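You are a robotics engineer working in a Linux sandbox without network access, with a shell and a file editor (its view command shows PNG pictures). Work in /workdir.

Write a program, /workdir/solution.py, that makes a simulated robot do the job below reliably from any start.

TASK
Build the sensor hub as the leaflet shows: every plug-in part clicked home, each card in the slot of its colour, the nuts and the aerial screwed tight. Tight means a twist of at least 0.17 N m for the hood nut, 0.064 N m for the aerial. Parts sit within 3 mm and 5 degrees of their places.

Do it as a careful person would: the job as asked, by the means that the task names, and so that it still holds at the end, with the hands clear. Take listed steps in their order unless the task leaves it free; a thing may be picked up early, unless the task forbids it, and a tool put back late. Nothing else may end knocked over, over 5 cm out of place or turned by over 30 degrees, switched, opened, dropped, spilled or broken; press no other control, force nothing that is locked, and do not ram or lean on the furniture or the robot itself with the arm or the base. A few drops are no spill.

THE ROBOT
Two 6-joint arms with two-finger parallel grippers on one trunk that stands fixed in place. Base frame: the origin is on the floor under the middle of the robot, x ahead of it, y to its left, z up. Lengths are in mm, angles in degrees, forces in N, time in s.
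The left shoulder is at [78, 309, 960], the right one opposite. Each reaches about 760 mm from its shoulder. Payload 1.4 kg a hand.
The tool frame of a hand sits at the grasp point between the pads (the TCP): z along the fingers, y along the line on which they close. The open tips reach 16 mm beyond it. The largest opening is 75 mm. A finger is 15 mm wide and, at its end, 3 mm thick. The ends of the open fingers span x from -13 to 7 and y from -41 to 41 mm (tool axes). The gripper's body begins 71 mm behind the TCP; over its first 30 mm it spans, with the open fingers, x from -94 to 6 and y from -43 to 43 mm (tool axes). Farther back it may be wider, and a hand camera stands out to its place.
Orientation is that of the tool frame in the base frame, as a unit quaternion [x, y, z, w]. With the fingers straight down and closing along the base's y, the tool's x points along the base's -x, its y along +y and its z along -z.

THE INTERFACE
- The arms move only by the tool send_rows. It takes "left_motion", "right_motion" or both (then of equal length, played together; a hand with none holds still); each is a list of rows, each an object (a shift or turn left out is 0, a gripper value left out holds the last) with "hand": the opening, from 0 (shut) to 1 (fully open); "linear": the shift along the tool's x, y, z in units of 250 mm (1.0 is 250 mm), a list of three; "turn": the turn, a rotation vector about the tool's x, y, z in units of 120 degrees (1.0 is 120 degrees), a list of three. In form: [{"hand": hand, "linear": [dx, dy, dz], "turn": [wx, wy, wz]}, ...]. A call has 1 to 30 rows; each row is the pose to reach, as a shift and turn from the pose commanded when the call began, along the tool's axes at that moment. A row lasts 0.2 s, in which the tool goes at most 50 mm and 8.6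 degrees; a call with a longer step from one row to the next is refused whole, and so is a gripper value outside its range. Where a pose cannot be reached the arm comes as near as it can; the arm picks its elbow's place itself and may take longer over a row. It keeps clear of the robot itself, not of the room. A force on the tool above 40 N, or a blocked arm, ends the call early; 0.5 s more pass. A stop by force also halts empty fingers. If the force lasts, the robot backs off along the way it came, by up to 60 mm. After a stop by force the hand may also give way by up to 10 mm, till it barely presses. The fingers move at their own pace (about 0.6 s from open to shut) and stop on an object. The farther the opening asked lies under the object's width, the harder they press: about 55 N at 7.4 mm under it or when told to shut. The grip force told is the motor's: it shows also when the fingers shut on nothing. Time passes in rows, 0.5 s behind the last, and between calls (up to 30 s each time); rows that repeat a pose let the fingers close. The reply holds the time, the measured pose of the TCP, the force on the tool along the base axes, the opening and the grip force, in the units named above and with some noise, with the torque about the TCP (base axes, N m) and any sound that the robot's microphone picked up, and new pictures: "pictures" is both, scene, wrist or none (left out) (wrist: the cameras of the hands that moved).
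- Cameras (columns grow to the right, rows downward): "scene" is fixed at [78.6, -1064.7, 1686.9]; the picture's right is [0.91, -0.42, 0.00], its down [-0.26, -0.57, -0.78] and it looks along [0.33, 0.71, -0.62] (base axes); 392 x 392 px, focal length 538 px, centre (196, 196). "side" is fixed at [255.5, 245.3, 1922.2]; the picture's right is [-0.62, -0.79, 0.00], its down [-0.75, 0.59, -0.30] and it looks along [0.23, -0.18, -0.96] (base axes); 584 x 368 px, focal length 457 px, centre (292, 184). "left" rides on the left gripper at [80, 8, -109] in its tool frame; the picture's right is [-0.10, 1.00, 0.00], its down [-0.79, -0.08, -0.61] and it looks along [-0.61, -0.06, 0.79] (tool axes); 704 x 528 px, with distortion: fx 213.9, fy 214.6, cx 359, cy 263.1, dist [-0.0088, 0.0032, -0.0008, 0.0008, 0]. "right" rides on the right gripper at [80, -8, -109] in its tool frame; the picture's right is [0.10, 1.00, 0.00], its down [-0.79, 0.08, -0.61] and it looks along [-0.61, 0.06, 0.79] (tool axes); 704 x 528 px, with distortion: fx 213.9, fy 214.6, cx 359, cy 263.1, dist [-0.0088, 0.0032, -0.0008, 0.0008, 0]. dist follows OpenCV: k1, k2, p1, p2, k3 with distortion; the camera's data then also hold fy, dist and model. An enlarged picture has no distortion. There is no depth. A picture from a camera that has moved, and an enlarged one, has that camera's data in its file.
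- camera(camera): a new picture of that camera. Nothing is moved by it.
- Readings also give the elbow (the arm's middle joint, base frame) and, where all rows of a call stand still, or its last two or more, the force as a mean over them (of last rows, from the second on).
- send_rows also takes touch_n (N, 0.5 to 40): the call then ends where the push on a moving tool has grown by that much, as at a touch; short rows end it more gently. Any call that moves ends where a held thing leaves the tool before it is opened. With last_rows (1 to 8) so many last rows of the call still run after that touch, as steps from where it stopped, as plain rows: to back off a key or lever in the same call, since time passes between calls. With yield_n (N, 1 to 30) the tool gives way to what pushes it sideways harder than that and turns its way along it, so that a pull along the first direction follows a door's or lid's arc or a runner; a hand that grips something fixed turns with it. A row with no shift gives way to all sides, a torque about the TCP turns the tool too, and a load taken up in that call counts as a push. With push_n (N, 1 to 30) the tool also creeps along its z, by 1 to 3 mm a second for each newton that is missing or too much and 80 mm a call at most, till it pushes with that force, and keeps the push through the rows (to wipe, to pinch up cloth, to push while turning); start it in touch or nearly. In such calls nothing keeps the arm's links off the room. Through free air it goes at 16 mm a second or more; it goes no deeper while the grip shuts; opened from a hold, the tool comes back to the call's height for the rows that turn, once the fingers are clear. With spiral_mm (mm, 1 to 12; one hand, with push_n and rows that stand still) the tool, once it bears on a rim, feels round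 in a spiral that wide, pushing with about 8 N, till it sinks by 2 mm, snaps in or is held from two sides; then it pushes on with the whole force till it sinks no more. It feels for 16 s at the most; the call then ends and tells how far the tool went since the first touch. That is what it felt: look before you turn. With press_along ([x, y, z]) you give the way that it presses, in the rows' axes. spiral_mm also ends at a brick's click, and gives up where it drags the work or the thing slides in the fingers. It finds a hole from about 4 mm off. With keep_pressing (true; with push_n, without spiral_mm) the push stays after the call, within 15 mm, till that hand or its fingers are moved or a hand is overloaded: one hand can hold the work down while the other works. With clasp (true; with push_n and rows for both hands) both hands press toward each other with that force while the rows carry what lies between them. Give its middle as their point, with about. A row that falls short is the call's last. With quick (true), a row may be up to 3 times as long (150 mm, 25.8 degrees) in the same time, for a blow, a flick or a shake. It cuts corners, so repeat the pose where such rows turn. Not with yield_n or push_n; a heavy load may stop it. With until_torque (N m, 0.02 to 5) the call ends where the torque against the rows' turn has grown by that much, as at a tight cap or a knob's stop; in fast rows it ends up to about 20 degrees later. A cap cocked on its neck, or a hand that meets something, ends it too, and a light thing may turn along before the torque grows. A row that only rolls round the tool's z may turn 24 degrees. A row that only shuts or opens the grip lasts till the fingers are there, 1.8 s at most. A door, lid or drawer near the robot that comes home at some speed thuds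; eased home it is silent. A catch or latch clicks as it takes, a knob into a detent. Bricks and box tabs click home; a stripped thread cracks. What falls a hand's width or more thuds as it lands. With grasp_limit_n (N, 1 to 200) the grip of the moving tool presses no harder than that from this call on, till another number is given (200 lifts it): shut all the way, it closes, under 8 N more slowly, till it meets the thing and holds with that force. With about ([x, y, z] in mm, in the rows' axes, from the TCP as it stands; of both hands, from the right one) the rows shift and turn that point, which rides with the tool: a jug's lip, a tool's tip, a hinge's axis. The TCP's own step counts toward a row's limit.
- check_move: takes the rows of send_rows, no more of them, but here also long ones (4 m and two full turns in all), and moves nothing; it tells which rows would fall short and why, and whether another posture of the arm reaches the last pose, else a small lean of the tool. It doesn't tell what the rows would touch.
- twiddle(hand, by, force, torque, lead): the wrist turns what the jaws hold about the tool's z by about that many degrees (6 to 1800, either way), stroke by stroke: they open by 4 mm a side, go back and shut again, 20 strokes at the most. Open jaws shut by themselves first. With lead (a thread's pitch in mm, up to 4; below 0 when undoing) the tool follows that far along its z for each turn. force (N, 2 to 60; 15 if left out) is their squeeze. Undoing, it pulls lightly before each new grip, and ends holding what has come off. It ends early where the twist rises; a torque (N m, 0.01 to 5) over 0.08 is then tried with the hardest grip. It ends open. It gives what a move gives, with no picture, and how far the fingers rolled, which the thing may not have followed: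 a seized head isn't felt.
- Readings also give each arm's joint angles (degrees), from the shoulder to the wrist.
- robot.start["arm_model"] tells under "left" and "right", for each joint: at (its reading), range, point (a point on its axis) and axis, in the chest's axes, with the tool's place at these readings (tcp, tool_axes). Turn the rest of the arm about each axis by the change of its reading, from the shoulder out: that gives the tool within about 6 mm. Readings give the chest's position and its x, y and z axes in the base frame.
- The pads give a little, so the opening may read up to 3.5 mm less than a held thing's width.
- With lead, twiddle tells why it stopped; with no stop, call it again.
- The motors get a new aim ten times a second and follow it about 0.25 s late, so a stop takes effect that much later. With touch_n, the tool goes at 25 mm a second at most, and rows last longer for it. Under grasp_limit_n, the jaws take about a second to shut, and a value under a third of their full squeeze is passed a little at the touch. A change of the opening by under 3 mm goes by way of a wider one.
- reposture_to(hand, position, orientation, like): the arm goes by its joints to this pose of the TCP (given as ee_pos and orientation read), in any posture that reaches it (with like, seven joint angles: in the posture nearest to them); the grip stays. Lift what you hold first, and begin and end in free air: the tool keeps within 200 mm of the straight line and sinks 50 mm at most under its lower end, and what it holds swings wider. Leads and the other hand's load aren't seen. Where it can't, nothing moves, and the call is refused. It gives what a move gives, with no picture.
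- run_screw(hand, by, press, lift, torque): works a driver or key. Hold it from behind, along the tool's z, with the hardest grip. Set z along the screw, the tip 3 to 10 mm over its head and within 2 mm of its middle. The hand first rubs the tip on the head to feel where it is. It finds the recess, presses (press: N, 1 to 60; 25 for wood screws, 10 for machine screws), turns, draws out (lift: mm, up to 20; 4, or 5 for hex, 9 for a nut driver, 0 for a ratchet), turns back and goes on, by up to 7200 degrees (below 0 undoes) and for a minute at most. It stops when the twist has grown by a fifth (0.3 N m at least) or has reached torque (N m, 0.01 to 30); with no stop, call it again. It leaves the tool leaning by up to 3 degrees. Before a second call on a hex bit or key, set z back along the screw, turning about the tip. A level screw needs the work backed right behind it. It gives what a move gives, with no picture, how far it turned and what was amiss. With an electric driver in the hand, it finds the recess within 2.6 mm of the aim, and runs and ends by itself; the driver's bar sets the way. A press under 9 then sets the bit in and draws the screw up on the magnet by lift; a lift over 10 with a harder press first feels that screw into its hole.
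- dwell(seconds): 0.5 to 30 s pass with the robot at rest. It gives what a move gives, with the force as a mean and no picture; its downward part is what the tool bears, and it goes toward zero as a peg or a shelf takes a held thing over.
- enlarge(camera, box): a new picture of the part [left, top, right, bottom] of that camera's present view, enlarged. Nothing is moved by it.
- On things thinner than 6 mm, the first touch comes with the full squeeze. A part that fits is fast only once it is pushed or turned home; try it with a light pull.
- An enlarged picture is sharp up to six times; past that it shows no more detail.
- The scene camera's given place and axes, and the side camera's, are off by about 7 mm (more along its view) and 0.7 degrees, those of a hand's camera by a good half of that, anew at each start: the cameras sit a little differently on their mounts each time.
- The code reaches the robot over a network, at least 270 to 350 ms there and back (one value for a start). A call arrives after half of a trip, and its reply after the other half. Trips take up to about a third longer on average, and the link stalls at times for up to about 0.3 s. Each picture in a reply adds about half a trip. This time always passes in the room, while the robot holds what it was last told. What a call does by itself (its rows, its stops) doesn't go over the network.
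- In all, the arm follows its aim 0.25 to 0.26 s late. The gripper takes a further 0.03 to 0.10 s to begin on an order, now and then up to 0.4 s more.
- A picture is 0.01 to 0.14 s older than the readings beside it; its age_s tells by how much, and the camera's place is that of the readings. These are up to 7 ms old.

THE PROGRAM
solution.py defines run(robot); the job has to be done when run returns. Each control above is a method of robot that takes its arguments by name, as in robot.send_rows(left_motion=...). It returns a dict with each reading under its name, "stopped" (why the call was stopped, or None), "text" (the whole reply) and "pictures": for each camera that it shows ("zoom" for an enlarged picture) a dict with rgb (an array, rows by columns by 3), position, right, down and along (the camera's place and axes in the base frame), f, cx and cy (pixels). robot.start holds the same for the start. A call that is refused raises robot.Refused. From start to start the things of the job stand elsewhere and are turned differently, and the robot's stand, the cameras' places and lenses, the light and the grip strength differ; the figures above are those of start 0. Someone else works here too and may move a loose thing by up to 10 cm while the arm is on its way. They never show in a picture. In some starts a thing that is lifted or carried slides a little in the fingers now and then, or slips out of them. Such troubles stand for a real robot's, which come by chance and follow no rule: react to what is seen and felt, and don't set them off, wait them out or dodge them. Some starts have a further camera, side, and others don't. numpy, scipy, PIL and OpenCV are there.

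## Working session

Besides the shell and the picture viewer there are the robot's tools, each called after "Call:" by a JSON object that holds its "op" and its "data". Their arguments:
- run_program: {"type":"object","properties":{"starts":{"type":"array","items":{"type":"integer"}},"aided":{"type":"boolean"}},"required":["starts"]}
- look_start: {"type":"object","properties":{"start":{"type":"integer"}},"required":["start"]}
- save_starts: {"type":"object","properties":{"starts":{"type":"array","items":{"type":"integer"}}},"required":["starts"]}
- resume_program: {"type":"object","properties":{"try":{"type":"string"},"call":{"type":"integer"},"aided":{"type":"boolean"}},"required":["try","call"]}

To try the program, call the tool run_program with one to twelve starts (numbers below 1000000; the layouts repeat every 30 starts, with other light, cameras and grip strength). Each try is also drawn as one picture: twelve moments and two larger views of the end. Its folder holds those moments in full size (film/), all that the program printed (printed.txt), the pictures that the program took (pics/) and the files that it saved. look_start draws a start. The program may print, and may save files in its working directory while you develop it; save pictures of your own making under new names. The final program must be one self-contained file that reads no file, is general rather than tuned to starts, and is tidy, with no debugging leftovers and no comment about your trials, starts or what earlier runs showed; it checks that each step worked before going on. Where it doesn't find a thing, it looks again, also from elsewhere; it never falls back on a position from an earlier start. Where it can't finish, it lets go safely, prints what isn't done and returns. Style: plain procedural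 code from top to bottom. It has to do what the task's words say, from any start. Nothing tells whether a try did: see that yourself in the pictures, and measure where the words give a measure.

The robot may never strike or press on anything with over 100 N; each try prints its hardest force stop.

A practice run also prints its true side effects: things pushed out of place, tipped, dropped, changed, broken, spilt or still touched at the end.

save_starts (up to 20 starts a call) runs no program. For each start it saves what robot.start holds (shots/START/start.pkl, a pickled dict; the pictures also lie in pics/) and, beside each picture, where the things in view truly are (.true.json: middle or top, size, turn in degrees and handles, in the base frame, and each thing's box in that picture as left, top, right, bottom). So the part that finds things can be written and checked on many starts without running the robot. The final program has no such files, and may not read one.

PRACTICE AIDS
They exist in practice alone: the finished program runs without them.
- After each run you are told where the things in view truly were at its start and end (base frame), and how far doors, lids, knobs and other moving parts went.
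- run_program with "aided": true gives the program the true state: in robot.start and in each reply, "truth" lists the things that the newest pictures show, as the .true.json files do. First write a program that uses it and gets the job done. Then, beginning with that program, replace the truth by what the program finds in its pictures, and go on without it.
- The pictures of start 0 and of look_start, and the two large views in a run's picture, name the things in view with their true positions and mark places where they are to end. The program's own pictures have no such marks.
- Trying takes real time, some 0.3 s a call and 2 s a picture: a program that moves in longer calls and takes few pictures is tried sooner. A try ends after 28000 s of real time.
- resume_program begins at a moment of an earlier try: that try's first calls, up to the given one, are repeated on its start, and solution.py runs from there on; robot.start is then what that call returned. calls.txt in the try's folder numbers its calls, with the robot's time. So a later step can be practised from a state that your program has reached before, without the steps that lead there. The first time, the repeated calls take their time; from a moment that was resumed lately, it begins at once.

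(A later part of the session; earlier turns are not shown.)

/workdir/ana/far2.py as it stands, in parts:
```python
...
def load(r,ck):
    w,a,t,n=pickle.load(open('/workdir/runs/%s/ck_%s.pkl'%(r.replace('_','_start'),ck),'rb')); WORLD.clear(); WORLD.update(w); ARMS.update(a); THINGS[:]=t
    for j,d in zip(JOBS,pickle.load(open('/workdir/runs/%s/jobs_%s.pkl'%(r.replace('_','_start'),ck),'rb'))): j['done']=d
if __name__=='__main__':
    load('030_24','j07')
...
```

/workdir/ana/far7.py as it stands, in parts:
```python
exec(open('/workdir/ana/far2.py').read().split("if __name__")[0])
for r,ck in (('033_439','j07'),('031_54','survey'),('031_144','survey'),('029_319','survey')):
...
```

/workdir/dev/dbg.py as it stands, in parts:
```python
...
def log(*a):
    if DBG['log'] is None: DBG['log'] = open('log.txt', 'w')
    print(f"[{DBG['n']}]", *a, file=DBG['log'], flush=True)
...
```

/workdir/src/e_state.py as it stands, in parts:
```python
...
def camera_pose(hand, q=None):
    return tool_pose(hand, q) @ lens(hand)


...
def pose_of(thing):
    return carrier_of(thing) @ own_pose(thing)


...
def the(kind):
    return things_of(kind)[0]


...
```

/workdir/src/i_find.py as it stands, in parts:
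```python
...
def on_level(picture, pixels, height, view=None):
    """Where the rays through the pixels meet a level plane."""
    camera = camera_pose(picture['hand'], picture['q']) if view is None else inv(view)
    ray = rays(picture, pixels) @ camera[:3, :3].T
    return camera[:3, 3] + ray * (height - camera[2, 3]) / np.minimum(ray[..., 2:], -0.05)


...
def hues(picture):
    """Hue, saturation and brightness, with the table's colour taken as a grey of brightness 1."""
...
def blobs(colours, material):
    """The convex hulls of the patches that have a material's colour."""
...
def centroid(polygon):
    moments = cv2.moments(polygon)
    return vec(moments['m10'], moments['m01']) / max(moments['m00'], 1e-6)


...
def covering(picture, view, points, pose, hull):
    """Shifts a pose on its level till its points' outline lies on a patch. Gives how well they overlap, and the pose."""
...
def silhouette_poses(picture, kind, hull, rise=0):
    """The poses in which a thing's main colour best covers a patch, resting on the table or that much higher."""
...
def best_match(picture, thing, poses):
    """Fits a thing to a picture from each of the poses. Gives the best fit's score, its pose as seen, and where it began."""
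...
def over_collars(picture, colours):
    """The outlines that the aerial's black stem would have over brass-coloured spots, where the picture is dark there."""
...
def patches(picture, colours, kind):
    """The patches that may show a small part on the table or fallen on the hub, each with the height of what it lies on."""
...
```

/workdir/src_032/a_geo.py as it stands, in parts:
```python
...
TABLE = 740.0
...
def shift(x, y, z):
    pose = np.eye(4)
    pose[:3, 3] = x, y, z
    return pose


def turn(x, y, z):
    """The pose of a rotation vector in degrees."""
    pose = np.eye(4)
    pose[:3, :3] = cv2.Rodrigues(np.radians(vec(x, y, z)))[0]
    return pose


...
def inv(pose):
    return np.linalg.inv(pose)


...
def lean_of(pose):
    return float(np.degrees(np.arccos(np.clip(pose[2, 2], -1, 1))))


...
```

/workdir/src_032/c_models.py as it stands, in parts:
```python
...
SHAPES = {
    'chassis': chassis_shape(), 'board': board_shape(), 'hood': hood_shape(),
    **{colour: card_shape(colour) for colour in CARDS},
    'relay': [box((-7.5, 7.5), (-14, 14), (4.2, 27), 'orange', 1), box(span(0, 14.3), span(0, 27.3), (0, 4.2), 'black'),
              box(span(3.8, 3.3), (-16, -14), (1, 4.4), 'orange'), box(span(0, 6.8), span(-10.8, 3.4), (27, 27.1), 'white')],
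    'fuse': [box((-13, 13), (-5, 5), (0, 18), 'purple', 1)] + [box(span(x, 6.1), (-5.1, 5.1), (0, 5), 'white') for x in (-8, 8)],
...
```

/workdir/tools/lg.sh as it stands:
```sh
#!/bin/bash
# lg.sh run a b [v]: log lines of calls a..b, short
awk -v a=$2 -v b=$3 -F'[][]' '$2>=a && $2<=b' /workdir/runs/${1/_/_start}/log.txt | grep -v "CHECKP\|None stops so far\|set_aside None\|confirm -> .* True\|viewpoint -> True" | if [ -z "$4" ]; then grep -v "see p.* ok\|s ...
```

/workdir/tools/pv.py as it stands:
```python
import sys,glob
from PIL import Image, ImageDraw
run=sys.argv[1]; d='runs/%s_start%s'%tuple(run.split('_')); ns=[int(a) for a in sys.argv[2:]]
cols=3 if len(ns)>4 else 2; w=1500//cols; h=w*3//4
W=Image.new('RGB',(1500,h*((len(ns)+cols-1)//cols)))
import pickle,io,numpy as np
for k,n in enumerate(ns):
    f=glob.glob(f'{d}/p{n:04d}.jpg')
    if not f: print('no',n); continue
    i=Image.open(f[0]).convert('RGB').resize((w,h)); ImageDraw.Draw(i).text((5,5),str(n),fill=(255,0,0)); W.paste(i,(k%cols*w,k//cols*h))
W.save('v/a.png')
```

```bash
cd /workdir; export OMP_NUM_THREADS=1 OPENBLAS_NUM_THREADS=1; cat > ana/aer10.py <<'E'
exec(open('/workdir/ana/far2.py').read().split("if __name__")[0])
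def pic(r,n):
    name='/workdir/runs/%s/p%04d'%(r.replace('_','_start'),n)
    d = pickle.load(open(name + '.pkl', 'rb')); d['rgb'] = cv2.imread(glob.glob(name+'.[pj][np]g')[0])[..., ::-1].copy(); return d
if __name__=='__main__':
    load('033_433','j18'); A=the('aerial'); print(pose_of(A)[:3,3]); P0=pose_of(A); A['found']=False
    for n in (1127,1129,1131):
        p=pic('033_433',n); c=hues(p)
        print(n,'collars',[(centroid(h),np.ptp(on_level(p,h,TABLE+6),axis=0).max().round()) for h in blobs(c,'collar')][:4], 'over',len(list(over_collars(p,c))))
        for h,r in patches(p,c,'aerial'):
            view=inv(camera_pose(p['hand'],p['q'])); pts=np.concatenate([b['points'] for b in SHAPES['aerial'][1:]])
            print('   patch',centroid(h),on_level(p,centroid(h),TABLE+40),len(silhouette_poses(p,'aerial',h,r)),[round(max(covering(p,view,pts,shift(0,0,743)@turn(0,0,y)@turn(0,l,0),h)[0] for y in range(0,360,12)),2) for l in (0,10,15,20,25,30,40,90)])
    p=pic('033_433',1126)
    for l in (0,13,20,26):
        ps=[P0@turn(0,0,y)@turn(0,l,0) for y in range(0,360,45)]
        s,seen,_=best_match(p,A,ps)
        if seen is not None: W=camera_pose('right',p['q'])@seen; print(l,s,lean_of(W),W[:3,3])
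E
python3 ana/aer10.py
```

```text
[ 535.9 -465.   741.9]
1127 collars [(array([401.3, 365.9]), np.float64(16.0))] over 0
   patch [676.9 517.3] [ 641.  -619.6  780. ] 0 [0, 0, 0, 0, 0, 0, 0, 0]
   patch [ 45.3 496.7] [ 336.4 -421.3  780. ] 0 [0.25, 0.27, 0.27, 0.28, 0.28, 0.28, 0.29, 0.31]
   patch [369.3 453.6] [ 520.7 -490.7  780. ] 0 [-1, -1, -1, -1, -1, -1, -1, -1]
   patch [334.9 348.9] [ 539.1 -435.5  780. ] 0 [-1, -1, -1, -1, -1, -1, -1, -1]
   patch [434.5 317.4] [ 577.2 -444.8  780. ] 0 [-1, 0, 0, 0, 0.11, 0, 0, -1]
1129 collars [(array([ 33.1, 511.1]), np.float64(197.0))] over 0
   patch [648.1 510.2] [ 919.8 -355.3  780. ] 0 [0, 0, 0, 0, 0, 0.12, 0.13, 0]
   patch [203.6 442.9] [ 511.8 -622.9  780. ] 0 [-1, -1, -1, -1, -1, -1, -1, -1]
   patch [185.9 434.6] [ 494.7 -622.8  780. ] 0 [-1, -1, -1, -1, -1, -1, -1, -1]
   patch [142.  414.3] [ 456.5 -622.4  780. ] 0 [0, 0, 0, 0, 0, 0.08, 0.11, 0.13]
   patch [ 45.2 369.6] [ 388.6 -622.2  780. ] 0 [0, 0, 0.06, 0.07, 0.07, 0.08, 0.11, 0.36]
   patch [352.8 341.6] [ 519.1 -438.6  780. ] 0 [0, 0.31, 0.31, 0.3, 0.3, 0.3, 0.29, 0]
1131 collars [(array([338.6, 322.9]), np.float64(18.0))] over 0
   patch [433.5 522.2] [ 817.7 -251.5  780. ] 0 [-1, -1, -1, -1, -1, -1, -1, 0]
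   patch [360.1 334.4] [ 517.4 -455.3  780. ] 0 [0.34, 0.41, 0.45, 0.49, 0.51, 0.52, 0.52, 0.38]
   patch [339.6 284. ] [ 485.8 -477.2  780. ] 0 [0, 0.1, 0.12, 0.14, 0.18, 0.24, 0.33, 0.34]
   patch [124.1 403.6] [ 650.9 -627.   780. ] 0 [-1, -1, -1, -1, -1, -1, -1, -1]
13 84.82130432128906 25.76727788090756 [ 546.5 -472.8  748.9]
20 32.365474700927734 25.71958034262499 [ 541.9 -474.9  746.5]
```

```bash
cd /workdir; cat tools/raw.py; python3 tools/ev.py 033_441 | cut -c1-600 | head -14; python3 tools/ev.py 033_437 | grep NUT | cut -c1-400
```

```text
# raw.py run l|r a b: readings of the calls a..b
import pickle,sys,re,numpy as np
np.set_printoptions(suppress=True,linewidth=200)
c=pickle.load(open('/workdir/runs/%s/calls.pkl'%sys.argv[1].replace('_','_start'),'rb')); h={'l':'left','r':'right'}[sys.argv[2]]
for n in range(int(sys.argv[3]),int(sys.argv[4])+1):
    name,arg,rep,ex=c[n-1]
    if name=='enlarge': continue
    print(re.sub(r' +',' ',f"{n} {name[:4]} t{rep['time']:.0f} {np.round(rep[h+'_ee_pos'],1)} F{np.round(rep[h+'_contact_force']).astype(int)} Tz{rep[h+'_wrist_torque'][2]} w{rep[h+'_grip_width']} g{rep[h+'_grasp_force']:.0f} q6 {ex[h]['q'][5]:.1f} lag {ex[h]['aim'][5]-ex[h]['q'][5]:.1f} {(rep['stopped'] or '')[11:50]}"))
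033_start441 surveyed@55 blue:rg11 lose(blue)@57!58 blue:rg11 lose(blue)@71!71 <left@72> red:lc20 lose(red)@80!82 red:rg1 > fuse:rf0 > flex:rf0 > terminal:rf0 > nut:rf0 > DRAG [417.5 -22.9] lose(blue)@189 
  [195] t329 BOARD relay:lf10 > board:lf47 > board:lf21 lose(board)@234!234 board:lf20 e!278[3.4 2.8 9.2 0.8 e!289[1.3 -1.4 2.8 e!309[0.9 -0.8 2.5 e!320[0.6 -0.7 2. e!341[2.7 0.2 8.9 e!352[1.5 -0.9 2.9 -0 > <left@357> lose(board)@359 board:lf36 E 
  [401] t647 BLUE lose(blue)@405 lose(blue)@417 lose(blue)@422 lose(blue)@433 lose(blue)@438 lose(blue)@443 lose(blue)@454 lose(blue)@465 lose(blue)@470 lose(blue)@478 lose(blue)@486 lose(blue)@491 lose(blue)@496 lose(blue)@508 lose(blue)@513 lose(blue)@518 lose(blue)@530 lose(blue)@535 lose(blue)@540 lose(blue)@553 lose(blue)@558 lose(blue)@563 lose(blue)@568 lose(blue)@580 lose(blue)@585 lose(blue)@603 **NOTDONE** 
  [606] t1020 YELLOW yellow:lg21!611 yellow:lc28 > yellow:lg0!630 yellow:lc10 > yellow:lg1!653 yellow:lf37!660 yellow:lc0 > yellow:lg0!682 yellow:lc0 > yellow:lg0!706 yellow:lf37!713 yellow:lc0 > yellow:lg0!732 yellow:lc0!739 yellow:lc0 > yellow:lg1!762 yellow:lc10!769 yellow:lc0 > yellow:lg1!794 yellow:lf37!801 yellow:lc0!808 yellow:lc0(w0.0/32.0)!817 yellow:lc20 lose(yellow)@819!821 yellow:lc20!828 yellow:lc20(w0.0/32.1)!838 yellow:lc12!845 **NOTDONE** 
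  [845] t1422 RED red:rg1 H E P  relay✓  relay✓ 
  [926] t1586 RELAY relay:rf52 > relay:rf0 E P  fuse✓  fuse✓ 
  [1008] t1752 BLUE lose(blue)@1011 lose(blue)@1023 lose(blue)@1028 lose(blue)@1041 blue:rc0 > blue:rg1 H E P 
  [1126] t1953 YELLOW yellow:lc36 > yellow:lg1 H e!1177[-3.4 1.7 19.6 E P 
  [1191] t2062 HOOD hood:rf43 e!1222[-2.1 5.9 12.5 e!1233[-2.1 2.8 13.1 E 
  [1256] t2165 NUT nut:lf0 {tug2.7h6.5} E {rise0.5} <left@1297> lose(nut)@1301 s!1301 nut:lc28 lose(nut)@1311!1315 nut:rr20 > nut:lf0 {tug1.9h17.4} e!1362[2.3 2.1 17.1 {tug7.6h16.4} {tug4.6h17.4} e!1395[4.4 2. 16.8 {tug5.2h17.8} e!1409[-2. 1.3 15. {tug6.3h16.7} {tug5.5h17.6} e!1438[4. -1.7 17.6 -4 > nut:lf0 {tug4.2h16.8} e!1473[3.9 0.5 16.1 {tug6.7h18.1} {tug1.7h21.1} e!1502[-2.2 0.8 18. {tug3.3h18.7} e!1516[-2.5 3.5 15.3 {tug6.4h15.0} {tug9.6h18.0} > nut:lf0 {tug4.2h18.2} e!1583[4. 1.1 17.3 {tug6.7h17.9} {tug3.3h15.8} E {rise5.3} s!1621 {tug5.1h17.1} e!1641[3. 2.9 16.5 {tug6.7h17.8} {tug5.2h1
  [491] t848 NUT nut:lf0 <left@517> {tug2.5h6.3} E {rise6.3} s!527 lose(nut)@527 nut:lf0 lose(nut)@535!537 nut:lf0 {tug6.0h18.8} e!570[1.3 4.3 16.8 {tug3.6h18.4} e!584[2.3 4.9 18.7 {tug3.5h18.1} e!604[4.2 2.7 19. {tug7.3h18.8} {tug6.0h16.9} e!637[1.3 1.3 18.5 {tug9.8h16.6} > nut:lf0 {tug3.3h19.1} e!681[0.1 -1.5 18. -2 {tug4.0h21.1} e!692[3.5 0.1 25.4 {tug5.9h21.5} e!709[2.6 1.6 18.1 {tug5.7h16.0} 
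  [1233] t2037 NUT nut:lr28 > nut:rf0 {tug3.7h6.1} E {rise0.9} <left@1332> S 
```

```bash
cd /workdir; python3 tools/raw.py 033_441 l 1279 1300 | cut -c1-130; python3 tools/raw.py 033_437 l 513 523 | cut -c1-130; cat > ana/scw.py <<'E'
import pickle,glob,re,numpy as np
for f in sorted(glob.glob('runs/03[23]_start*/log.txt')):
    L=open(f).read().split('\n'); c=None; a=None
    for l in L:
        m=re.match(r'\[ *(\d+)\].*line_up (left|right) (nut)',l)
        if m: h=m.group(2); k=m.group(3)
        m=re.match(r'\[ *(\d+)\].*has_entered -> nut True',l)
        if m: a=int(m.group(1))
        m=re.match(r'\[ *(\d+)\].*screw_home ->',l)
        if m and a:
            c=c or pickle.load(open(f.replace('log.txt','calls.pkl'),'rb'))
            w=[c[n-1][2][h+'_grip_width'] for n in range(a+1,int(m.group(1))+1) if c[n-1][0]=='send_rows']
            w=[x for x in w if x<28]
            if len(w)>4: print(f[5:17],h[0],a,' '.join('%.0f'%(10*(x-23)) for x in w))
            a=None
E
python3 ana/scw.py | cut -c1-110
```

```text
1279 send t2206 [437.2 115.1 842.4] F[-6 0 1] Tz0.0 w21.9 g56 q6 106.9 lag 0.2 
1280 send t2208 [437.1 114.9 842.6] F[ 4 -2 1] Tz-0.04 w21.5 g56 q6 108.2 lag 0.2 
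1283 send t2214 [437. 115.1 842.2] F[2 0 3] Tz-0.01 w21.5 g56 q6 108.2 lag 0.2 
1284 send t2215 [436.9 115.2 842.2] F[ 1 -1 -1] Tz-0.02 w21.3 g34 q6 108.1 lag 0.3 
1285 send t2220 [438.6 106.4 844.2] F[ 0 -1 4] Tz0.02 w21.3 g34 q6 -113.9 lag -0.8 
1286 send t2221 [437. 106.3 844.7] F[ 0 2 -8] Tz-0.03 w21.3 g34 q6 -113.8 lag -0.1 
1287 send t2222 [437.6 105.7 844.2] F[-2 0 -1] Tz0.03 w21.6 g35 q6 -113.8 lag -0.0 
1288 send t2224 [437.7 105.6 844.2] F[0 0 0] Tz0.0 w47.6 g0 q6 -113.8 lag 0.0 
1289 send t2227 [439.1 114.6 846.9] F[1 0 0] Tz-0.06 w47.6 g0 q6 114.9 lag 0.2 
1290 send t2229 [435.8 115.8 837.5] F[0 1 0] Tz-0.02 w47.6 g0 q6 115.5 lag 0.5 
1291 send t2230 [436.8 115.7 838.3] F[0 0 0] Tz0.06 w47.6 g0 q6 115.0 lag -0.8 
1292 send t2232 [435.9 115.1 839.2] F[0 0 0] Tz-0.01 w22.7 g32 q6 114.4 lag -0.2 
1293 send t2236 [435.5 104.6 840.6] F[ 1 -2 1] Tz0.03 w22.1 g32 q6 -113.6 lag -0.8 
1294 send t2238 [435.4 104.6 840.3] F[ 1 -1 0] Tz0.04 w47.7 g0 q6 -113.8 lag -0.6 
1295 send t2242 [438.8 114.1 846.7] F[2 0 0] Tz-0.06 w47.7 g0 q6 115.0 lag 0.1 
1296 send t2243 [437. 115.3 840. ] F[0 1 1] Tz0.0 w47.7 g0 q6 116.0 lag 0.1 
1297 send t2246 [434. 127.7 838.1] F[0 0 0] Tz0.0 w0.3 g0 q6 116.0 lag 0.1 row 1 (left hand): the held thing left 
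1298 send t2247 [434.1 127.6 838.1] F[-2 0 -1] Tz-0.02 w30.9 g0 q6 116.1 lag -0.0 
1299 repo t2248 [433.9 128.1 838.1] F[0 0 0] Tz-0.05 w30.9 g0 q6 116.1 lag 0.0 
1300 send t2249 [433.9 128. 838.1] F[0 0 1] Tz0.0 w38.2 g0 q6 116.1 lag -0.0 
513 send t887 [456.8 119.4 869.2] F[0 0 0] Tz0.03 w21.4 g55 q6 109.1 lag -0.8 
514 send t889 [456. 120.2 863.9] F[0 1 9] Tz0.04 w21.3 g55 q6 108.3 lag -0.3 
515 send t891 [456.7 120.8 864.4] F[-3 2 4] Tz0.02 w21.3 g55 q6 108.2 lag -0.4 
516 send t893 [457.2 120.2 864.6] F[1 0 1] Tz0.01 w0.1 g42 q6 109.0 lag -0.2 
517 send t894 [454.8 121.8 863.2] F[0 0 0] Tz-0.02 w0.1 g42 q6 109.0 lag -1.1 row 1 (left hand): the held thing left 
520 repo t896 [454.7 121.8 863.1] F[0 0 1] Tz-0.01 w0.1 g42 q6 109.0 lag -1.1 
521 send t900 [454.6 121.6 863.2] F[0 0 0] Tz0.03 w0.1 g42 q6 109.0 lag -1.1 
522 send t901 [454.7 121.7 863.2] F[ 0 0 -1] Tz-0.02 w0.1 g42 q6 109.0 lag -1.1 
523 repo t902 [454.8 122. 863.3] F[ 0 0 -1] Tz0.02 w0.1 g42 q6 109.0 lag -0.0 
032_start420 l 594 -14 -13 -13 -14 -14 -2 -8 -3 -4 5 5 0 -1 -7 -7 -3 -10 -1 -4 1 1 7 -230 -9 -6 -9 -8
032_start420 r 691 -14 -10 -10 -10 -10 -1 -8 -1 -3 1 1 0 0 -11 -11 -3 -14 -2 -9 -1 -2 2 -230 -3 -228 -6 -5 -7 
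032_start421 l 537 -1 0 0 0 0 2 2 0 -9 -4 -10 -1 -7 0 0 4 4 -5 -6 -14 -15 -6 -230 0 -8 -15 -3 -11 -13
032_start421 r 632 1 2 2 2 2 -8 -6 -3 -11 -3 -4 4 4 2 2 -16 -16 -3 -8 0 -3 3 -1 5 2 3 -11 3 0 1 0
032_start422 l 544 -15 -11 -11 -11 -11 1 -10 0 -12 -2 -9 -1 -3 3 2 4 3 -12 -12 -2 -13 0 -15 -10 -1 -8 -6
032_start422 r 657 -15 -10 -10 -10 -10 -1 -10 -1 -12 -3 0 3 3 2 1 -12 -12 -3 -12 -3 -12 -1 -230 -9 -3 -15 -6
032_start423 l 621 0 1 0 0 0 5 4 -12 -13 1 0 1 1 -12 -12 2 0 6 6 -9 -10 2 -12 -4 -9 -8 0 -12 -12
032_start423 r 722 -1 2 2 2 2 0 -1 -10 -10 -1 -1 0 0 -11 -11 1 1 3 3 -12 -12 1 -15 0 -8 -10 -3 -10 -11
032_start424 l 475 -1 1 -1 -1 -1 4 4 -4 -8 -12 -12 -3 -4 -1 -1 0 -1 -12 -12 -5 -12 -3 -11 2 -6 -13 0 -5 -17 -8
032_start424 r 584 -13 -12 -12 -12 -12 -4 -9 -1 -9 -1 -14 0 -12 -1 -6 4 4 2 2 -12 -12 -3 -230 -9 -11 -8 -8
032_start425 l 501 -13 -13 -13 -13 -13 -3 -10 0 -11 1 -4 4 4 4 4 -5 -12 -4 -12 -4 -6 4 -228 4 5 -3 -2
032_start425 r 615 -12 -8 -11 -11 -11 2 -8 -1 -2 7 7 4 1 -11 -14 -5 -14 -4 -6 1 1 3 -229 -5 -14 -4 -14 -9
032_start426 l 576 -2 -4 -11 -11 -11 -2 -12 0 -10 0 -9 -2 -8 1 -8 1 -9 6 -4 4 3 4 -10 -3 -230 -6 -11 -8 1 -10 
032_start426 r 698 -7 -4 -12 -12 -12 -1 -11 4 0 4 4 -2 -2 -9 -9 -4 -11 -1 -4 4 4 3 -230 -6 -10 -6 -12
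032_start427 l 572 1 2 1 1 1 -7 -9 -4 -11 -2 -4 5 5 3 3 -6 -11 -2 -10 1 -4 4 -230 -5 -14 -10 -9
032_start427 r 667 -12 -7 -8 -8 -8 1 0 1 1 -10 -12 -2 -2 1 -1 -11 -11 3 3 1 1 -9 -230 -11 -12 -5 -10
032_start428 l 548 -7 -2 -11 -11 -11 1 0 3 3 -11 -8 -8 -8 -8 -8 -8 -8 -5 -7 2 2 4 4 -4 -9 -11 -12 -2 -2 2 -230
032_start428 r 657 -12 -8 -8 -11 -11 -3 -10 1 -11 -1 -6 2 2 1 0 -12 -12 -5 -14 -3 -5 2 -230 2 2 -1 -13 -14 2 2
032_start429 l 756 -1 2 2 2 2 4 4 4 4 4 4 4 4 -1 -5 -4 -10 4 4 3 3 3 3 3 -2 -2 -2 -9 -9 -1 -1 4 4 -5 -11 1 -8 
032_start429 r 884 -1 1 1 1 1 4 4 1 -6 -10 -10 -1 -11 -3 -5 2 2 2 2 -6 -11 -10 -230 -1 -7 -14 0 -11 -13
032_start430 l 608 -3 3 0 0 0 -11 -11 -4 -11 -3 0 5 1 4 4 -6 -10 -9 -9 -1 -12 2 -230 3 2 3 3
032_start430 r 708 3 3 2 2 2 -9 -9 1 0 2 -5 -13 -13 -1 0 -1 -1 -10 -10 3 0 2 -229 4 1 -6 -12 1 -1 -7 -12
032_start431 l 510 -14 -11 -11 -11 -11 1 -8 -1 -9 1 -8 1 -11 -1 -12 1 -11 1 -9 -2 -10 -13 -12 -13 -10 -9 -9
032_start431 r 618 2 4 4 4 4 -11 -15 -2 1 1 1 -11 -11 0 -3 3 3 -15 -16 3 -1 2 -230 0 -11 -13 0 -6 -13
033_start432 l 569 -15 -9 -9 -9 -9 -2 -8 1 0 4 4 -1 -1 -12 -12 -3 -7 1 4 4 4 -5 -221 -12 -13 -7 -12
033_start432 r 663 4 5 5 5 5 0 0 -11 -7 0 -1 0 0 -9 -9 2 1 -1 2 -12 -12 0 -229 -6 -10 -10 -1 -8 -8
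033_start433 l 722 -1 1 0 0 0 -9 -12 -11 -11 -5 -14 -13 -13 -3 -9 -12 -12 -5 -12 -4 -9 -12 -9 -10 -11 -8 -11
033_start433 r 850 -2 -1 -13 -13 -13 5 3 3 3 3 3 2 2 4 4 -3 -10 -4 -13 -1 -11 0 -7 -2 -2 -3 -11 -11 -11 -11 -1
033_start434 l 635 0 0 0 3 3 -10 -10 -4 -13 -2 -11 -4 -11 1 0 2 2 0 0 -11 -10 -4 -230 3 3 4 4
033_start434 r 729 -11 -12 -12 -12 -12 -2 -13 2 -10 -4 -7 2 2 6 6 -2 -4 -10 -11 -1 -11 -1 -230 -9 -4 -10 -6
033_start435 l 499 -1 0 1 1 1 -10 -12 3 -3 4 4 -1 -10 3 1 1 0 -10 -10 2 -2 2 -229 3 2 -7 -13 -12 3 3 -4 -11 -1
033_start435 r 603 -4 -1 -12 -12 -12 3 1 2 2 -10 -10 3 2 3 0 -7 -7 -1 0 2 1 -11 -230 -4 -8 -5 -5 -8 -9
033_start436 l 511 2 2 -1 -1 -1 5 5 -2 -1 -12 -10 -2 1 2 2 2 2 -13 -13 -4 -13 -3 -230 2 0 -10 -9 1 3 -9 -12
033_start436 r 610 -15 -12 -12 -12 -12 -3 -10 -1 -10 -3 -10 -2 -11 -1 0 2 2 1 1 -10 -10 -4 -230 -11 -3 -8 -5
033_start437 l 519 -229 -229 -229 -229 -229 -229
033_start437 l 840 -6 -5 -5 -5 -5 -9
033_start437 l 1148 -4 -5 -11 -11 -11 3 -12 3 -8 1 -7 2 -12 2 -1 2 2 -5 -5 -5 -5 -5 -5 -5 -5 -10 -8 1 -13 1 -1
033_start437 r 1275 -12 -13 -13 -13 -13 2 1 0 -1 -11 -11 2 -3 3 5 -10 -10 -3 0 1 0 -10 -230 -9 -7 -9 -8
033_start438 l 573 -2 -1 -4 -4 -4 7 4 3 -2 -10 -9 -1 -1 3 3 -12 -12 -12 -12 -12 -12 -12 -13 -1 -9 3 -2 8 6 6 6
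033_start438 r 714 2 6 6 6 6 -11 -11 -1 -11 3 0 1 2 -15 -13 1 0 4 3 -11 -11 3 -230 1 -7 -10 -10 3 -1 -12 -13
033_start440 l 506 -2 2 -3 -3 -3 3 3 -3 -2 -14 -14 -2 -10 -3 -12 -4 -11 -1 -6 5 5 2 -230 0 -9 -10 0 -11 -11
033_start440 r 720 3 4 4 4 4 -4 -11 -1 -12 0 -9 -3 -10 -1 -12 -1 -8 -5 -4 1 1 3 1 5 -230 4 0 -3 -12 -9 3 2
033_start441 l 1282 -15 -17 -17 -17 -14 -3 -9 -227
033_start441 l 1615 1 0 0 0 0 0
033_start442 l 495 -5 -4 -3 -3 -4 -11 -11 -3 -9 -2 -10 -2 -10 0 -11 -1 -3 2 2 4 4 -5 -61 -3 -228 -3 -1 -2 1
033_start442 r 604 -14 -12 -12 -12 -12 0 0 5 5 -8 -8 -3 -1 4 4 -11 -10 2 0 2 2 -9 -229 -11 -4 -12 -8
033_start443 l 511 -10 -9 -11 -11 -11 -4 -4 -2 -2 3 3 -1 -4 -8 -8 -3 -6 2 2 2 2 -1 -7 -10 -15 -9 -10
033_start443 r 605 -1 1 1 1 1 4 4 -5 -5 -11 -12 0 0 4 4 -2 -3 -14 -14 -1 -3 1 -10 -1 -229 3 -6 -12 -11 3 -4 -1
```

```bash
cd /workdir; grep -n "feel_bench\|note_touch\|l None\|r None" runs/033_start441/log.txt | sed 's/  */ /g' | cut -c1-140 | head -60; W=150 tools/lg.sh 033_441 621 631 v
```

```text
22:[15] see p15 l None ok sh 0.83 chi 7 srch 6 d [-3. -0.5 6.8 0.2 0.2 0.4] sd [0.7 0.2 0.8 0.3 0.3 0.3] 0.0s
38:[24] see p24 l None ok sh 0.89 chi 2 srch 6 d [ 0.8 0.1 -0.9 -0.2 0.4 -0.1] sd [0.8 0.2 1. 0.4 0.4 0.4] 0.0s
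51:[42] see p42 r None ok sh 0.83 chi 3 srch 6 d [-4.3 -0.5 -0.3 0.3 0.1 -0.4] sd [0.7 0.2 0.7 0.3 0.3 0.3] 0.0s
53:[45] see p45 r None ok sh 0.88 chi 2 srch 6 d [ 0.9 -0.2 -0.7 0.2 0.4 -0.3] sd [0.9 0.2 0.9 0.4 0.4 0.4] 0.0s
79:[68] t96 feel_bench False dz 0.0 chi -1.0
104:[89] t139 feel_bench True dz -2.2 chi 2.9
120:[103] t165 feel_bench True dz -0.8 chi 0.6
137:[119] t189 feel_bench True dz 0.2 chi 0.0
154:[134] t214 feel_bench True dz 0.1 chi 0.0
171:[149] t239 feel_bench True dz -0.3 chi 0.3
216:[201] t347 feel_bench True dz 0.0 chi 13.7
232:[215] t368 feel_bench False dz 0.0 chi -1.0
248:[231] t394 feel_bench False dz 0.0 chi -1.0
265:[249] see p249 l None ok sh 0.82 chi 13 srch 6 d [-2.4 0.1 3.5 0.1 0.2 0.3] sd [0.7 0.2 0.8 0.3 0.3 0.3] 0.0s
268:[252] see p252 l None ok sh 0.90 chi 5 srch 6 d [ 0. 0.1 0.5 -0.1 0.5 0.1] sd [0.8 0.2 1. 0.4 0.4 0.4] 0.0s
276:[257] t438 feel_bench False dz 0.0 chi -1.0
406:[367] see p367 l None ok sh 0.81 chi 6 srch 6 d [-1.5 0.1 1.8 0.1 0.1 0.2] sd [0.7 0.2 0.8 0.3 0.3 0.3] 0.0s
409:[370] see p370 l None ok sh 0.90 chi 4 srch 6 d [-0.4 0.1 0.9 -0.1 0.5 0.1] sd [0.8 0.2 1. 0.4 0.4 0.4] 0.0s
417:[375] t608 feel_bench False dz 0.0 chi -1.0
754:[615] t1036 feel_bench False dz 0.0 chi -1.0
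776:[634] t1070 feel_bench False dz 0.0 chi -1.0
794:[652] t1094 feel_bench True dz 0.0 chi 37.0
801:[657] t1106 feel_bench False dz 0.0 chi -1.0
809:[664] t1115 feel_bench False dz 0.0 chi -1.0
827:[681] t1143 feel_bench True dz -0.0 chi 35.0
834:[686] t1153 feel_bench False dz 0.0 chi -1.0
852:[705] t1183 feel_bench True dz 0.0 chi 36.5
859:[710] t1195 feel_bench False dz 0.0 chi -1.0
867:[717] t1204 feel_bench False dz 0.0 chi -1.0
889:[736] t1234 feel_bench False dz 0.0 chi -1.0
897:[743] t1247 feel_bench False dz 0.0 chi -1.0
915:[761] t1281 feel_bench True dz -0.0 chi 64.0
922:[766] t1289 feel_bench False dz 0.0 chi -1.0
930:[773] t1300 feel_bench False dz 0.0 chi -1.0
948:[793] t1337 feel_bench True dz -0.0 chi 68.2
955:[798] t1349 feel_bench False dz 0.0 chi -1.0
963:[805] t1360 feel_bench False dz 0.0 chi -1.0
971:[812] t1371 feel_bench False dz 0.0 chi -1.0
986:[825] t1391 feel_bench False dz 0.0 chi -1.0
994:[832] t1402 feel_bench False dz 0.0 chi -1.0
1003:[842] t1418 feel_bench False dz 0.0 chi -1.0
1016:[852] t1437 feel_bench True dz 0.1 chi 0.0
1067:[888] t1510 feel_bench True dz -6.4 chi 8.0
1101:[911] t1556 feel_bench True dz -0.1 chi 0.1
1135:[932] t1604 feel_bench True dz 0.1 chi 0.0
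1153:[949] t1632 feel_bench True dz 0.0 chi 0.0
1187:[972] t1680 feel_bench True dz 0.1 chi 0.1
1216:[989] t1717 feel_bench True dz -0.1 chi 0.1
1297:[1058] see p1058 l None ok sh 0.73 chi 11 srch 6 d [ 1.7 -0. -3.2 0. -0.1 0. ] sd [0.7 0.2 0.8 0.3 0.3 0.3] 0.0s
1300:[1061] see p1061 l None ok sh 0.88 chi 3 srch 6 d [ 0.9 0.1 -1.1 -0.1 0.4 0.1] sd [0.9 0.2 1. 0.4 0.4 0.4] 0.0s
1303:[1074] see p1074 r None ok sh 0.83 chi 2 srch 6 d [ 0.7 -0.1 -0.8 0.1 0.2 -0.1] sd [0.7 0.2 0.7 0.3 0.3 0.3] 0.0s
1313:[1080] t1870 feel_bench False dz 0.0 chi -1.0
1332:[1096] t1897 feel_bench True dz 0.4 chi 0.4
1385:[1131] t1965 feel_bench False dz 0.0 chi -1.0
1404:[1147] t1993 feel_bench True dz 0.0 chi 26.8
1478:[1201] t2086 feel_bench False dz 0.0 chi -1.0
1574:[1261] t2177 feel_bench False dz 0.0 chi -1.0
1663:[1326] t2293 feel_bench True dz 0.6 chi 1.9
1679:[1341] t2326 feel_bench True dz -7.5 chi 2.1
1854:[1452] t2502 feel_bench True dz -0.6 chi 0.5
[621] see p621 l yellow ok sh 0.96 chi 1 srch 104 d [-2.9 0.2 -1.8 0.5 1.2 -0.1] sd [1.1 0.3 1.4 0.8 0.7 0.8] 0.0s
[622] t1051 settle -> [1.3 0.4 0.4] F[-0 0 1]
[623] t1052 bear -> [2.8 4.4 0.7] F[2 -1 6]
[626] see p626 l yellow ok sh 0.90 chi 1 srch 6 d [-2.3 -0.3 4.2 0.2 0.2 -0.1] sd [1.5 0.3 1.1 0.8 0.8 0.8] 0.0s
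[626] t1055 pick left yellow give w56 open72 tilt0 at [519.8 385 743.3] y89.6 l81.2 q[-8 57 73 52 91 -101]
[628] see p628 l yellow ok sh 0.94 chi 7 srch 6 d [1.3 -1.2 -4.7 -0.1 -1.5 -0 ] sd [1.9 0.3 1.4 0.7 0.7 0.7] 0.0s
[629] t1065 settle -> [1.2 -1.1 0.1] F[-1 0 1]
[630] see p630 l yellow ok sh 0.92 chi 11 srch 40 d [2.7 -0.6 -3.6 0.2 -0.8 0.1] sd [1.6 0.3 1.3 0.7 0.7 0.7] 0.0s
[630] t1065 pick -> False width 71.8
[630] t1065 pick left yellow carry w32 open48 tilt10 at [520.6 382.5 744.1] y89.6 l80.3 q[-12 59 66 60 82 -106]
```

```bash
cd /workdir; sed -n 1,146p src/e_state.py
```

```text
# ---------------------------------------------------------------- what is known: one Kalman filter for arms and things

# An arm's errors: of its base, its joints' zeros, its tool, a part that changes as it moves, and its camera's mount.
ARM_SPREAD = vec(6, 6, 7, 0.6, 0.6, 0.6, 0.2, 0.4, 0.8, 2.5, 1.2, 2.5, 2.3, 2.3, 2.3,
                 0.8, 0.8, 0.8, 0.25, 0.25, 0.25, 3, 3, 3, 0.4, 0.4, 0.4)
SLOTS = {'left': np.arange(27), 'right': np.arange(27, 54)}
WORLD = {}
ARMS = {}
THINGS = []


def begin(robot):
    kinds = [kind for kind, count in COUNTS.items() for _ in range(count)]
    THINGS[:] = [{'kind': kind, 'slots': 54 + 6 * i + np.arange(6), 'found': False, 'hand': None, 'home': None,
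                  'failed': [], 'elusive': False, 'surprises': 0}
                 for i, kind in enumerate(kinds)]
    spread = np.concatenate([ARM_SPREAD, ARM_SPREAD, np.zeros(6 * len(kinds))])
    WORLD.update(robot=robot, state=0 * spread, spread=np.diag(spread ** 2), heard=[], suspects=[], lost=True, kept=[], leaflet=np.zeros((0, 3)))
    for hand in HANDS:
        WORLD['state'][SLOTS[hand][2]] = -5
        ARMS[hand] = {'held': None, 'q': np.zeros(6), 'stuck': np.zeros(6), 'synced': False}
    take_readings(robot.start)


def take_readings(reply):
    for hand, arm in ARMS.items():
        if hand + '_ee_pos' in reply:
            q = np.delete(reply[hand + '_joint angles'], 2).astype(float)
            place = apply(shoulder(hand), chain(hand, q)[:3, 3])
            rates = np.array([apply(shoulder(hand), chain(hand, q + 0.01 * e)[:3, 3]) - place for e in np.eye(6)]) * 100
            q += rates @ np.linalg.solve(rates.T @ rates + 30 * np.eye(3), reply[hand + '_ee_pos'] - place)
            kept, drift = np.exp(-max(0, np.abs(q - arm['q']).max() - 0.3) / 25), SLOTS[hand][15:21]
            WORLD['state'][drift] *= kept
            WORLD['spread'][drift] *= kept
            WORLD['spread'][:, drift] *= kept
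            WORLD['spread'][drift, drift] += (1 - kept ** 2) * ARM_SPREAD[15:21] ** 2
            arm.update(q=q, width=reply[hand + '_grip_width'], stuck=arm['stuck'] * (np.abs(q - arm['q']) < 0.05))


def call(name, **arguments):
    reply = getattr(WORLD['robot'], name)(**arguments)
    take_readings(reply)
    WORLD['heard'] += re.findall(r'snap|pop|crack', ' '.join(re.findall(r'heard:.*', reply['text'])))
    if reply['stopped'] or 'out of reach' in reply['text']:
        for arm in ARMS.values():
            arm['synced'] = False
    return reply


def arm_ends(hand):
    error = WORLD['state'][SLOTS[hand]]
    return shoulder(hand) @ from_twist(error[:6]), error[6:12], shift(*error[12:15]) @ from_twist(error[15:21])


def tool_pose(hand, q=None):
    """Where the tool truly is at the joint readings q, or now."""
    base, zeros, tool = arm_ends(hand)
    return base @ chain(hand, (ARMS[hand]['q'] if q is None else q) + zeros) @ tool


def joints_for(hand, pose):
    base, zeros, tool = arm_ends(hand)
    return unchain(hand, inv(base) @ pose @ inv(tool)) - zeros


def lens(hand):
    error = WORLD['state'][SLOTS[hand]]
    return shift(*error[21:24]) @ mount(hand) @ turn(*error[24:])


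def camera_pose(hand, q=None):
    return tool_pose(hand, q) @ lens(hand)


def own_pose(thing):
    """A thing's pose on its carrier."""
    return thing['anchor'] @ from_twist(WORLD['state'][thing['slots']])


def carrier_of(thing):
    """The pose of what a thing moves with: the hand that holds it, the thing on which it is home, or else the room."""
    return tool_pose(thing['hand']) if thing['hand'] else pose_of(thing['home']) if thing['home'] else np.eye(4)


def pose_of(thing):
    return carrier_of(thing) @ own_pose(thing)


def place_of(thing):
    return apply(pose_of(thing), MIDDLES[thing['kind']])


def loosen(thing, slack):
    """Adds doubt to a thing's pose; slack holds shifts and turns along the axes of the room."""
    axes = np.kron(np.eye(2), pose_of(thing)[:3, :3])
    WORLD['spread'][np.ix_(thing['slots'], thing['slots'])] += axes.T @ np.diag(np.square(slack)) @ axes


def doubt_of(thing):
    """How far off a thing may be on its carrier, in the direction in which that is least known."""
    return np.sqrt(np.linalg.eigvalsh(WORLD['spread'][np.ix_(thing['slots'][:3], thing['slots'][:3])]).max())


def set_pose(thing, pose, slack, hand=None, home=None):
    thing.update(found=True, hand=hand, home=home)
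    thing['anchor'] = inv(carrier_of(thing)) @ pose
    WORLD['state'][thing['slots']] = 0
    WORLD['spread'][thing['slots']] = WORLD['spread'][:, thing['slots']] = 0
    loosen(thing, slack)


def things_of(*kinds):
    return [thing for thing in THINGS if thing['kind'] in kinds]


def the(kind):
    return things_of(kind)[0]


def known(*skipped):
    return [thing for thing in THINGS if thing['found'] and not any(thing is other for other in skipped)]


def linearised(function, slots):
    """A pose that depends on the state, and the rates of its twist."""
    pose, rates, state = function(), np.zeros((6, len(WORLD['state']))), WORLD['state']
    for slot in slots:
        state[slot] += 0.01
        rates[:, slot] = twist(inv(pose) @ function()) * 100
        state[slot] -= 0.01
    return pose, rates


def correct(rates, residual, noise, gate):
    """The filter's update. A measurement far outside what was expected is left out."""
    spread = WORLD['spread']
    inverse = np.linalg.inv(rates @ spread @ rates.T + noise)
    surprise = residual @ inverse @ residual
    if surprise < gate:
        gain = spread @ rates.T @ inverse / max(1, surprise / 25)
        WORLD['state'] += gain @ residual
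        spread = spread - gain @ rates @ spread
        WORLD['spread'] = (spread + spread.T) / 2
    return surprise < gate
```

```bash
cd /workdir; W=140 tools/lg.sh 033_441 55 78 | head -24; grep "blue" runs/033_start441/log.txt | grep "YES\|pick " | sed 's/  */ /g' | cut -c1-110 | awk 'NR<9||NR>30'; python3 tools/pv.py 033_441 57 65 73 404 1076 1078
```

```text
[55] t63 pick right blue give w56 open72 tilt11 at [307.4 63.3 742.7] y-72.0 l82.3 q[56 45 92 33 79 -50]
[57] t69 lose blue [314 43 746]
[57] t69 confirm -> blue False
[58] t69 pick -> False width 71.9
[61] see p61 l hood NO sh 0.65 chi -1 srch 10 d [-0.4 0.9 -3 -0.5 -0.1 -0.1] sd [1.3 7.9 2.3 0.9 0.6 1.4] 0.0s
[62] recog p62 blue 12 YES [316 41 744] -72 82 0.3s
[62] t80 pick right blue give w56 open72 tilt11 at [309.2 61.9 740.7] y-71.6 l82.0 q[55 45 93 32 80 -50]
[66] t94 settle -> [0.1 -0.6 0.1] F[0 1 1]
[68] t96 settle -> [0.8 -0.6 0.2] F[-3 -3 1]
[68] t96 feel_bench False dz 0.0 chi -1.0
[69] t98 bear -> [0.9 1.3 0.3] F[-1 -3 2]
[71] t101 lose blue [315 43 786]
[71] t101 pick -> False width 0.2
[72] > send_rows stopped in row 1 (right hand): the held thing left the tool
[77] see p77 l hood NO sh 0.63 chi -1 srch 9 d [-0.1 1.6 -3.4 -0.8 -0.2 -0.1] sd [1.2 7.8 2.2 0.9 0.6 1.4] 0.0s
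[78] recog p78 blue 4 YES [506 -838 754] 106 111 0.1s
[78] t114 pick left red carry w33 open49 tilt20 at [381.7 74.3 752.8] y-15.6 l101.6 q[34 42 100 21 95 7]
[27] recog p27 blue 12 YES [318. 46. 745.] -72 83 0.3s
[55] t63 pick right blue give w56 open72 tilt11 at [307.4 63.3 742.7] yaw -72.0 lean 82.3 q[ 56. 45. 92. 33. 7
[62] recog p62 blue 12 YES [316. 41. 744.] -72 82 0.3s
[62] t80 pick right blue give w56 open72 tilt11 at [309.2 61.9 740.7] yaw -71.6 lean 82.0 q[ 55. 45. 93. 32. 8
[78] recog p78 blue 4 YES [ 506. -838. 754.] 106 111 0.1s
[242] recog p242 blue 10 YES [ 502. -880. 751.] -88 41 0.2s
[408] recog p408 blue 10 YES [ 503. -854. 766.] 87 133 0.2s
[420] recog p420 blue 12 YES [ 498. -860. 765.] 119 145 0.3s
[594] recog p594 blue 12 YES [ 502. -841. 755.] -92 90 0.3s
[606] recog p606 blue 12 YES [ 502. -869. 747.] -76 89 0.3s
[1014] recog p1014 blue 12 YES [ 503. -874. 745.] -73 89 0.2s
[1026] recog p1026 blue 12 YES [ 488. -843. 746.] -94 86 0.3s
[1031] recog p1031 blue 12 YES [ 488. -849. 743.] -89 89 0.2s
[1076] recog p1076 blue 12 YES [309. 66. 744.] -68 80 0.4s
[1076] t1863 pick right blue carry w12 open28 tilt0 at [301.4 86.6 740. ] yaw -68.2 lean 80.5 q[52. 55. 73. 49
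[1090] t1887 pick right blue give w56 open72 tilt1 at [ 537.7 -226.7 739.7] yaw -150.5 lean 80.0 q[ 10. 64. 57
no 73
no 404
```

View /workdir/v/a.png

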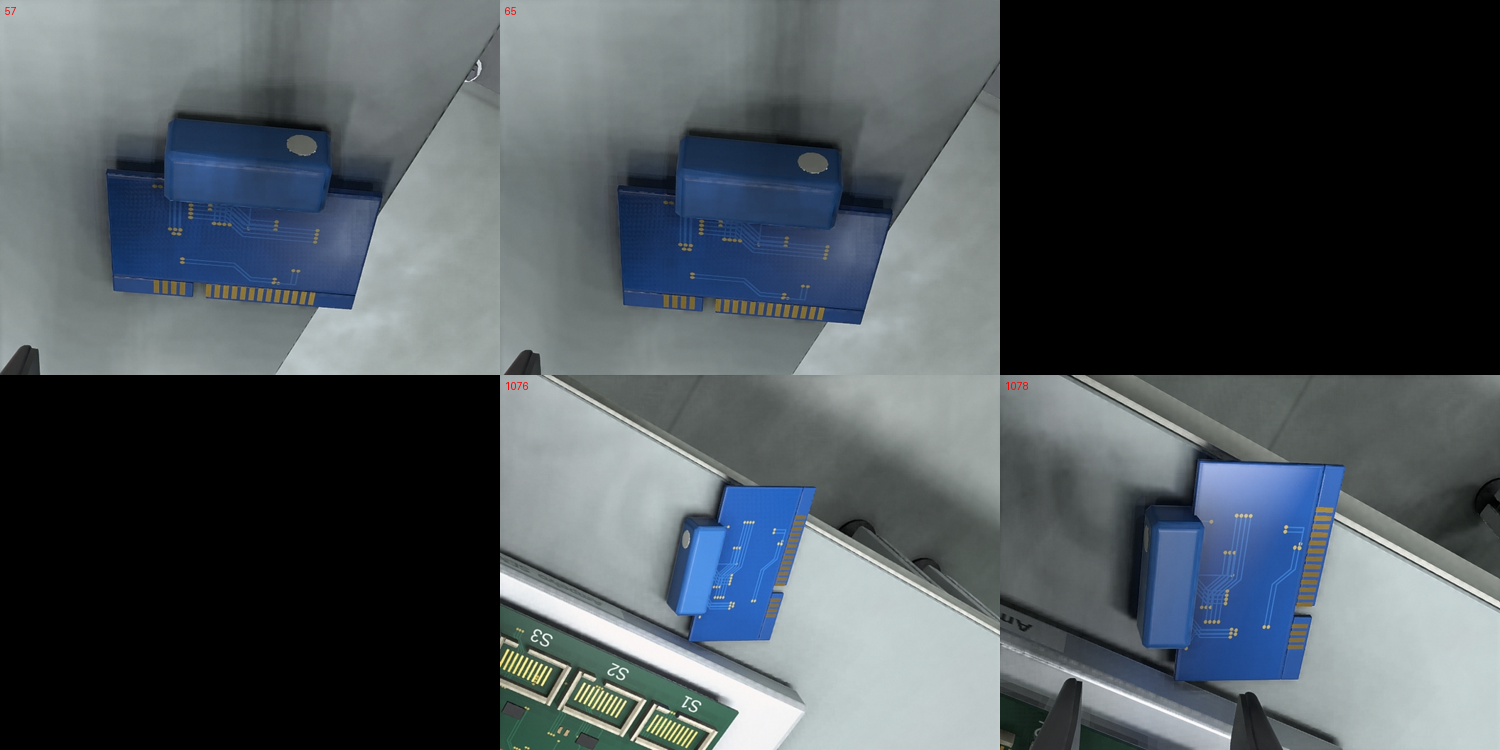

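```bash
cd /workdir; python3 - <<'E'
import json,glob,collections,numpy as np
D=collections.defaultdict(list)
for f in glob.glob('shots/*/pics/*.true.json')+glob.glob('shots/*/*.true.json'):
    j=json.load(open(f)); 
    for t in (j if isinstance(j,list) else j.get('things',[])):
        p=t.get('middle') or t.get('top') or t.get('position')
        if p: D[t['name']].append(p)
for k,v in D.items(): v=np.array(v); print(k,len(v),v.min(0),v.max(0))
E
grep -h "YES" runs/03*/log.txt | sed 's/.*YES \[ *//; s/\..*\. *\].*//;' >/dev/null; grep "YES" runs/03*/log.txt | sed 's/  */ /g; s/\[ /[/g' | awk '{split($0,a,"YES \\["); split(a[2],b," "); y=b[2]+0; x=b[1]+0; if (y>640||y<-640||x<270) print $1,$4,b[1],b[2]}' | sed 's/log.txt:\[[0-9]*\]//' | awk '{k=$1" "$2; n[k]++; l[k]=$3" "$4} END{for(k in n) print k,n[k],l[k]}'; python3 tools/pv.py 033_441 78 408 1014
```

```text
runs/032_start421/ fuse 1 264. 66.
runs/032_start421/ relay 1 269. 129.
runs/033_start443/ flex 1 264. -187.
runs/030_start23/ nut 1 267. -371.
runs/032_start427/ terminal 1 263. -104.
runs/032_start428/ terminal 1 266. -110.
runs/032_start428/ relay 1 259. 97.
runs/030_start23/ flex 1 261. -186.
runs/033_start443/ nut 1 266. -365.
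runs/033_start441/ blue 31 488. -849.
runs/032_start428/ fuse 1 231. 258.
```

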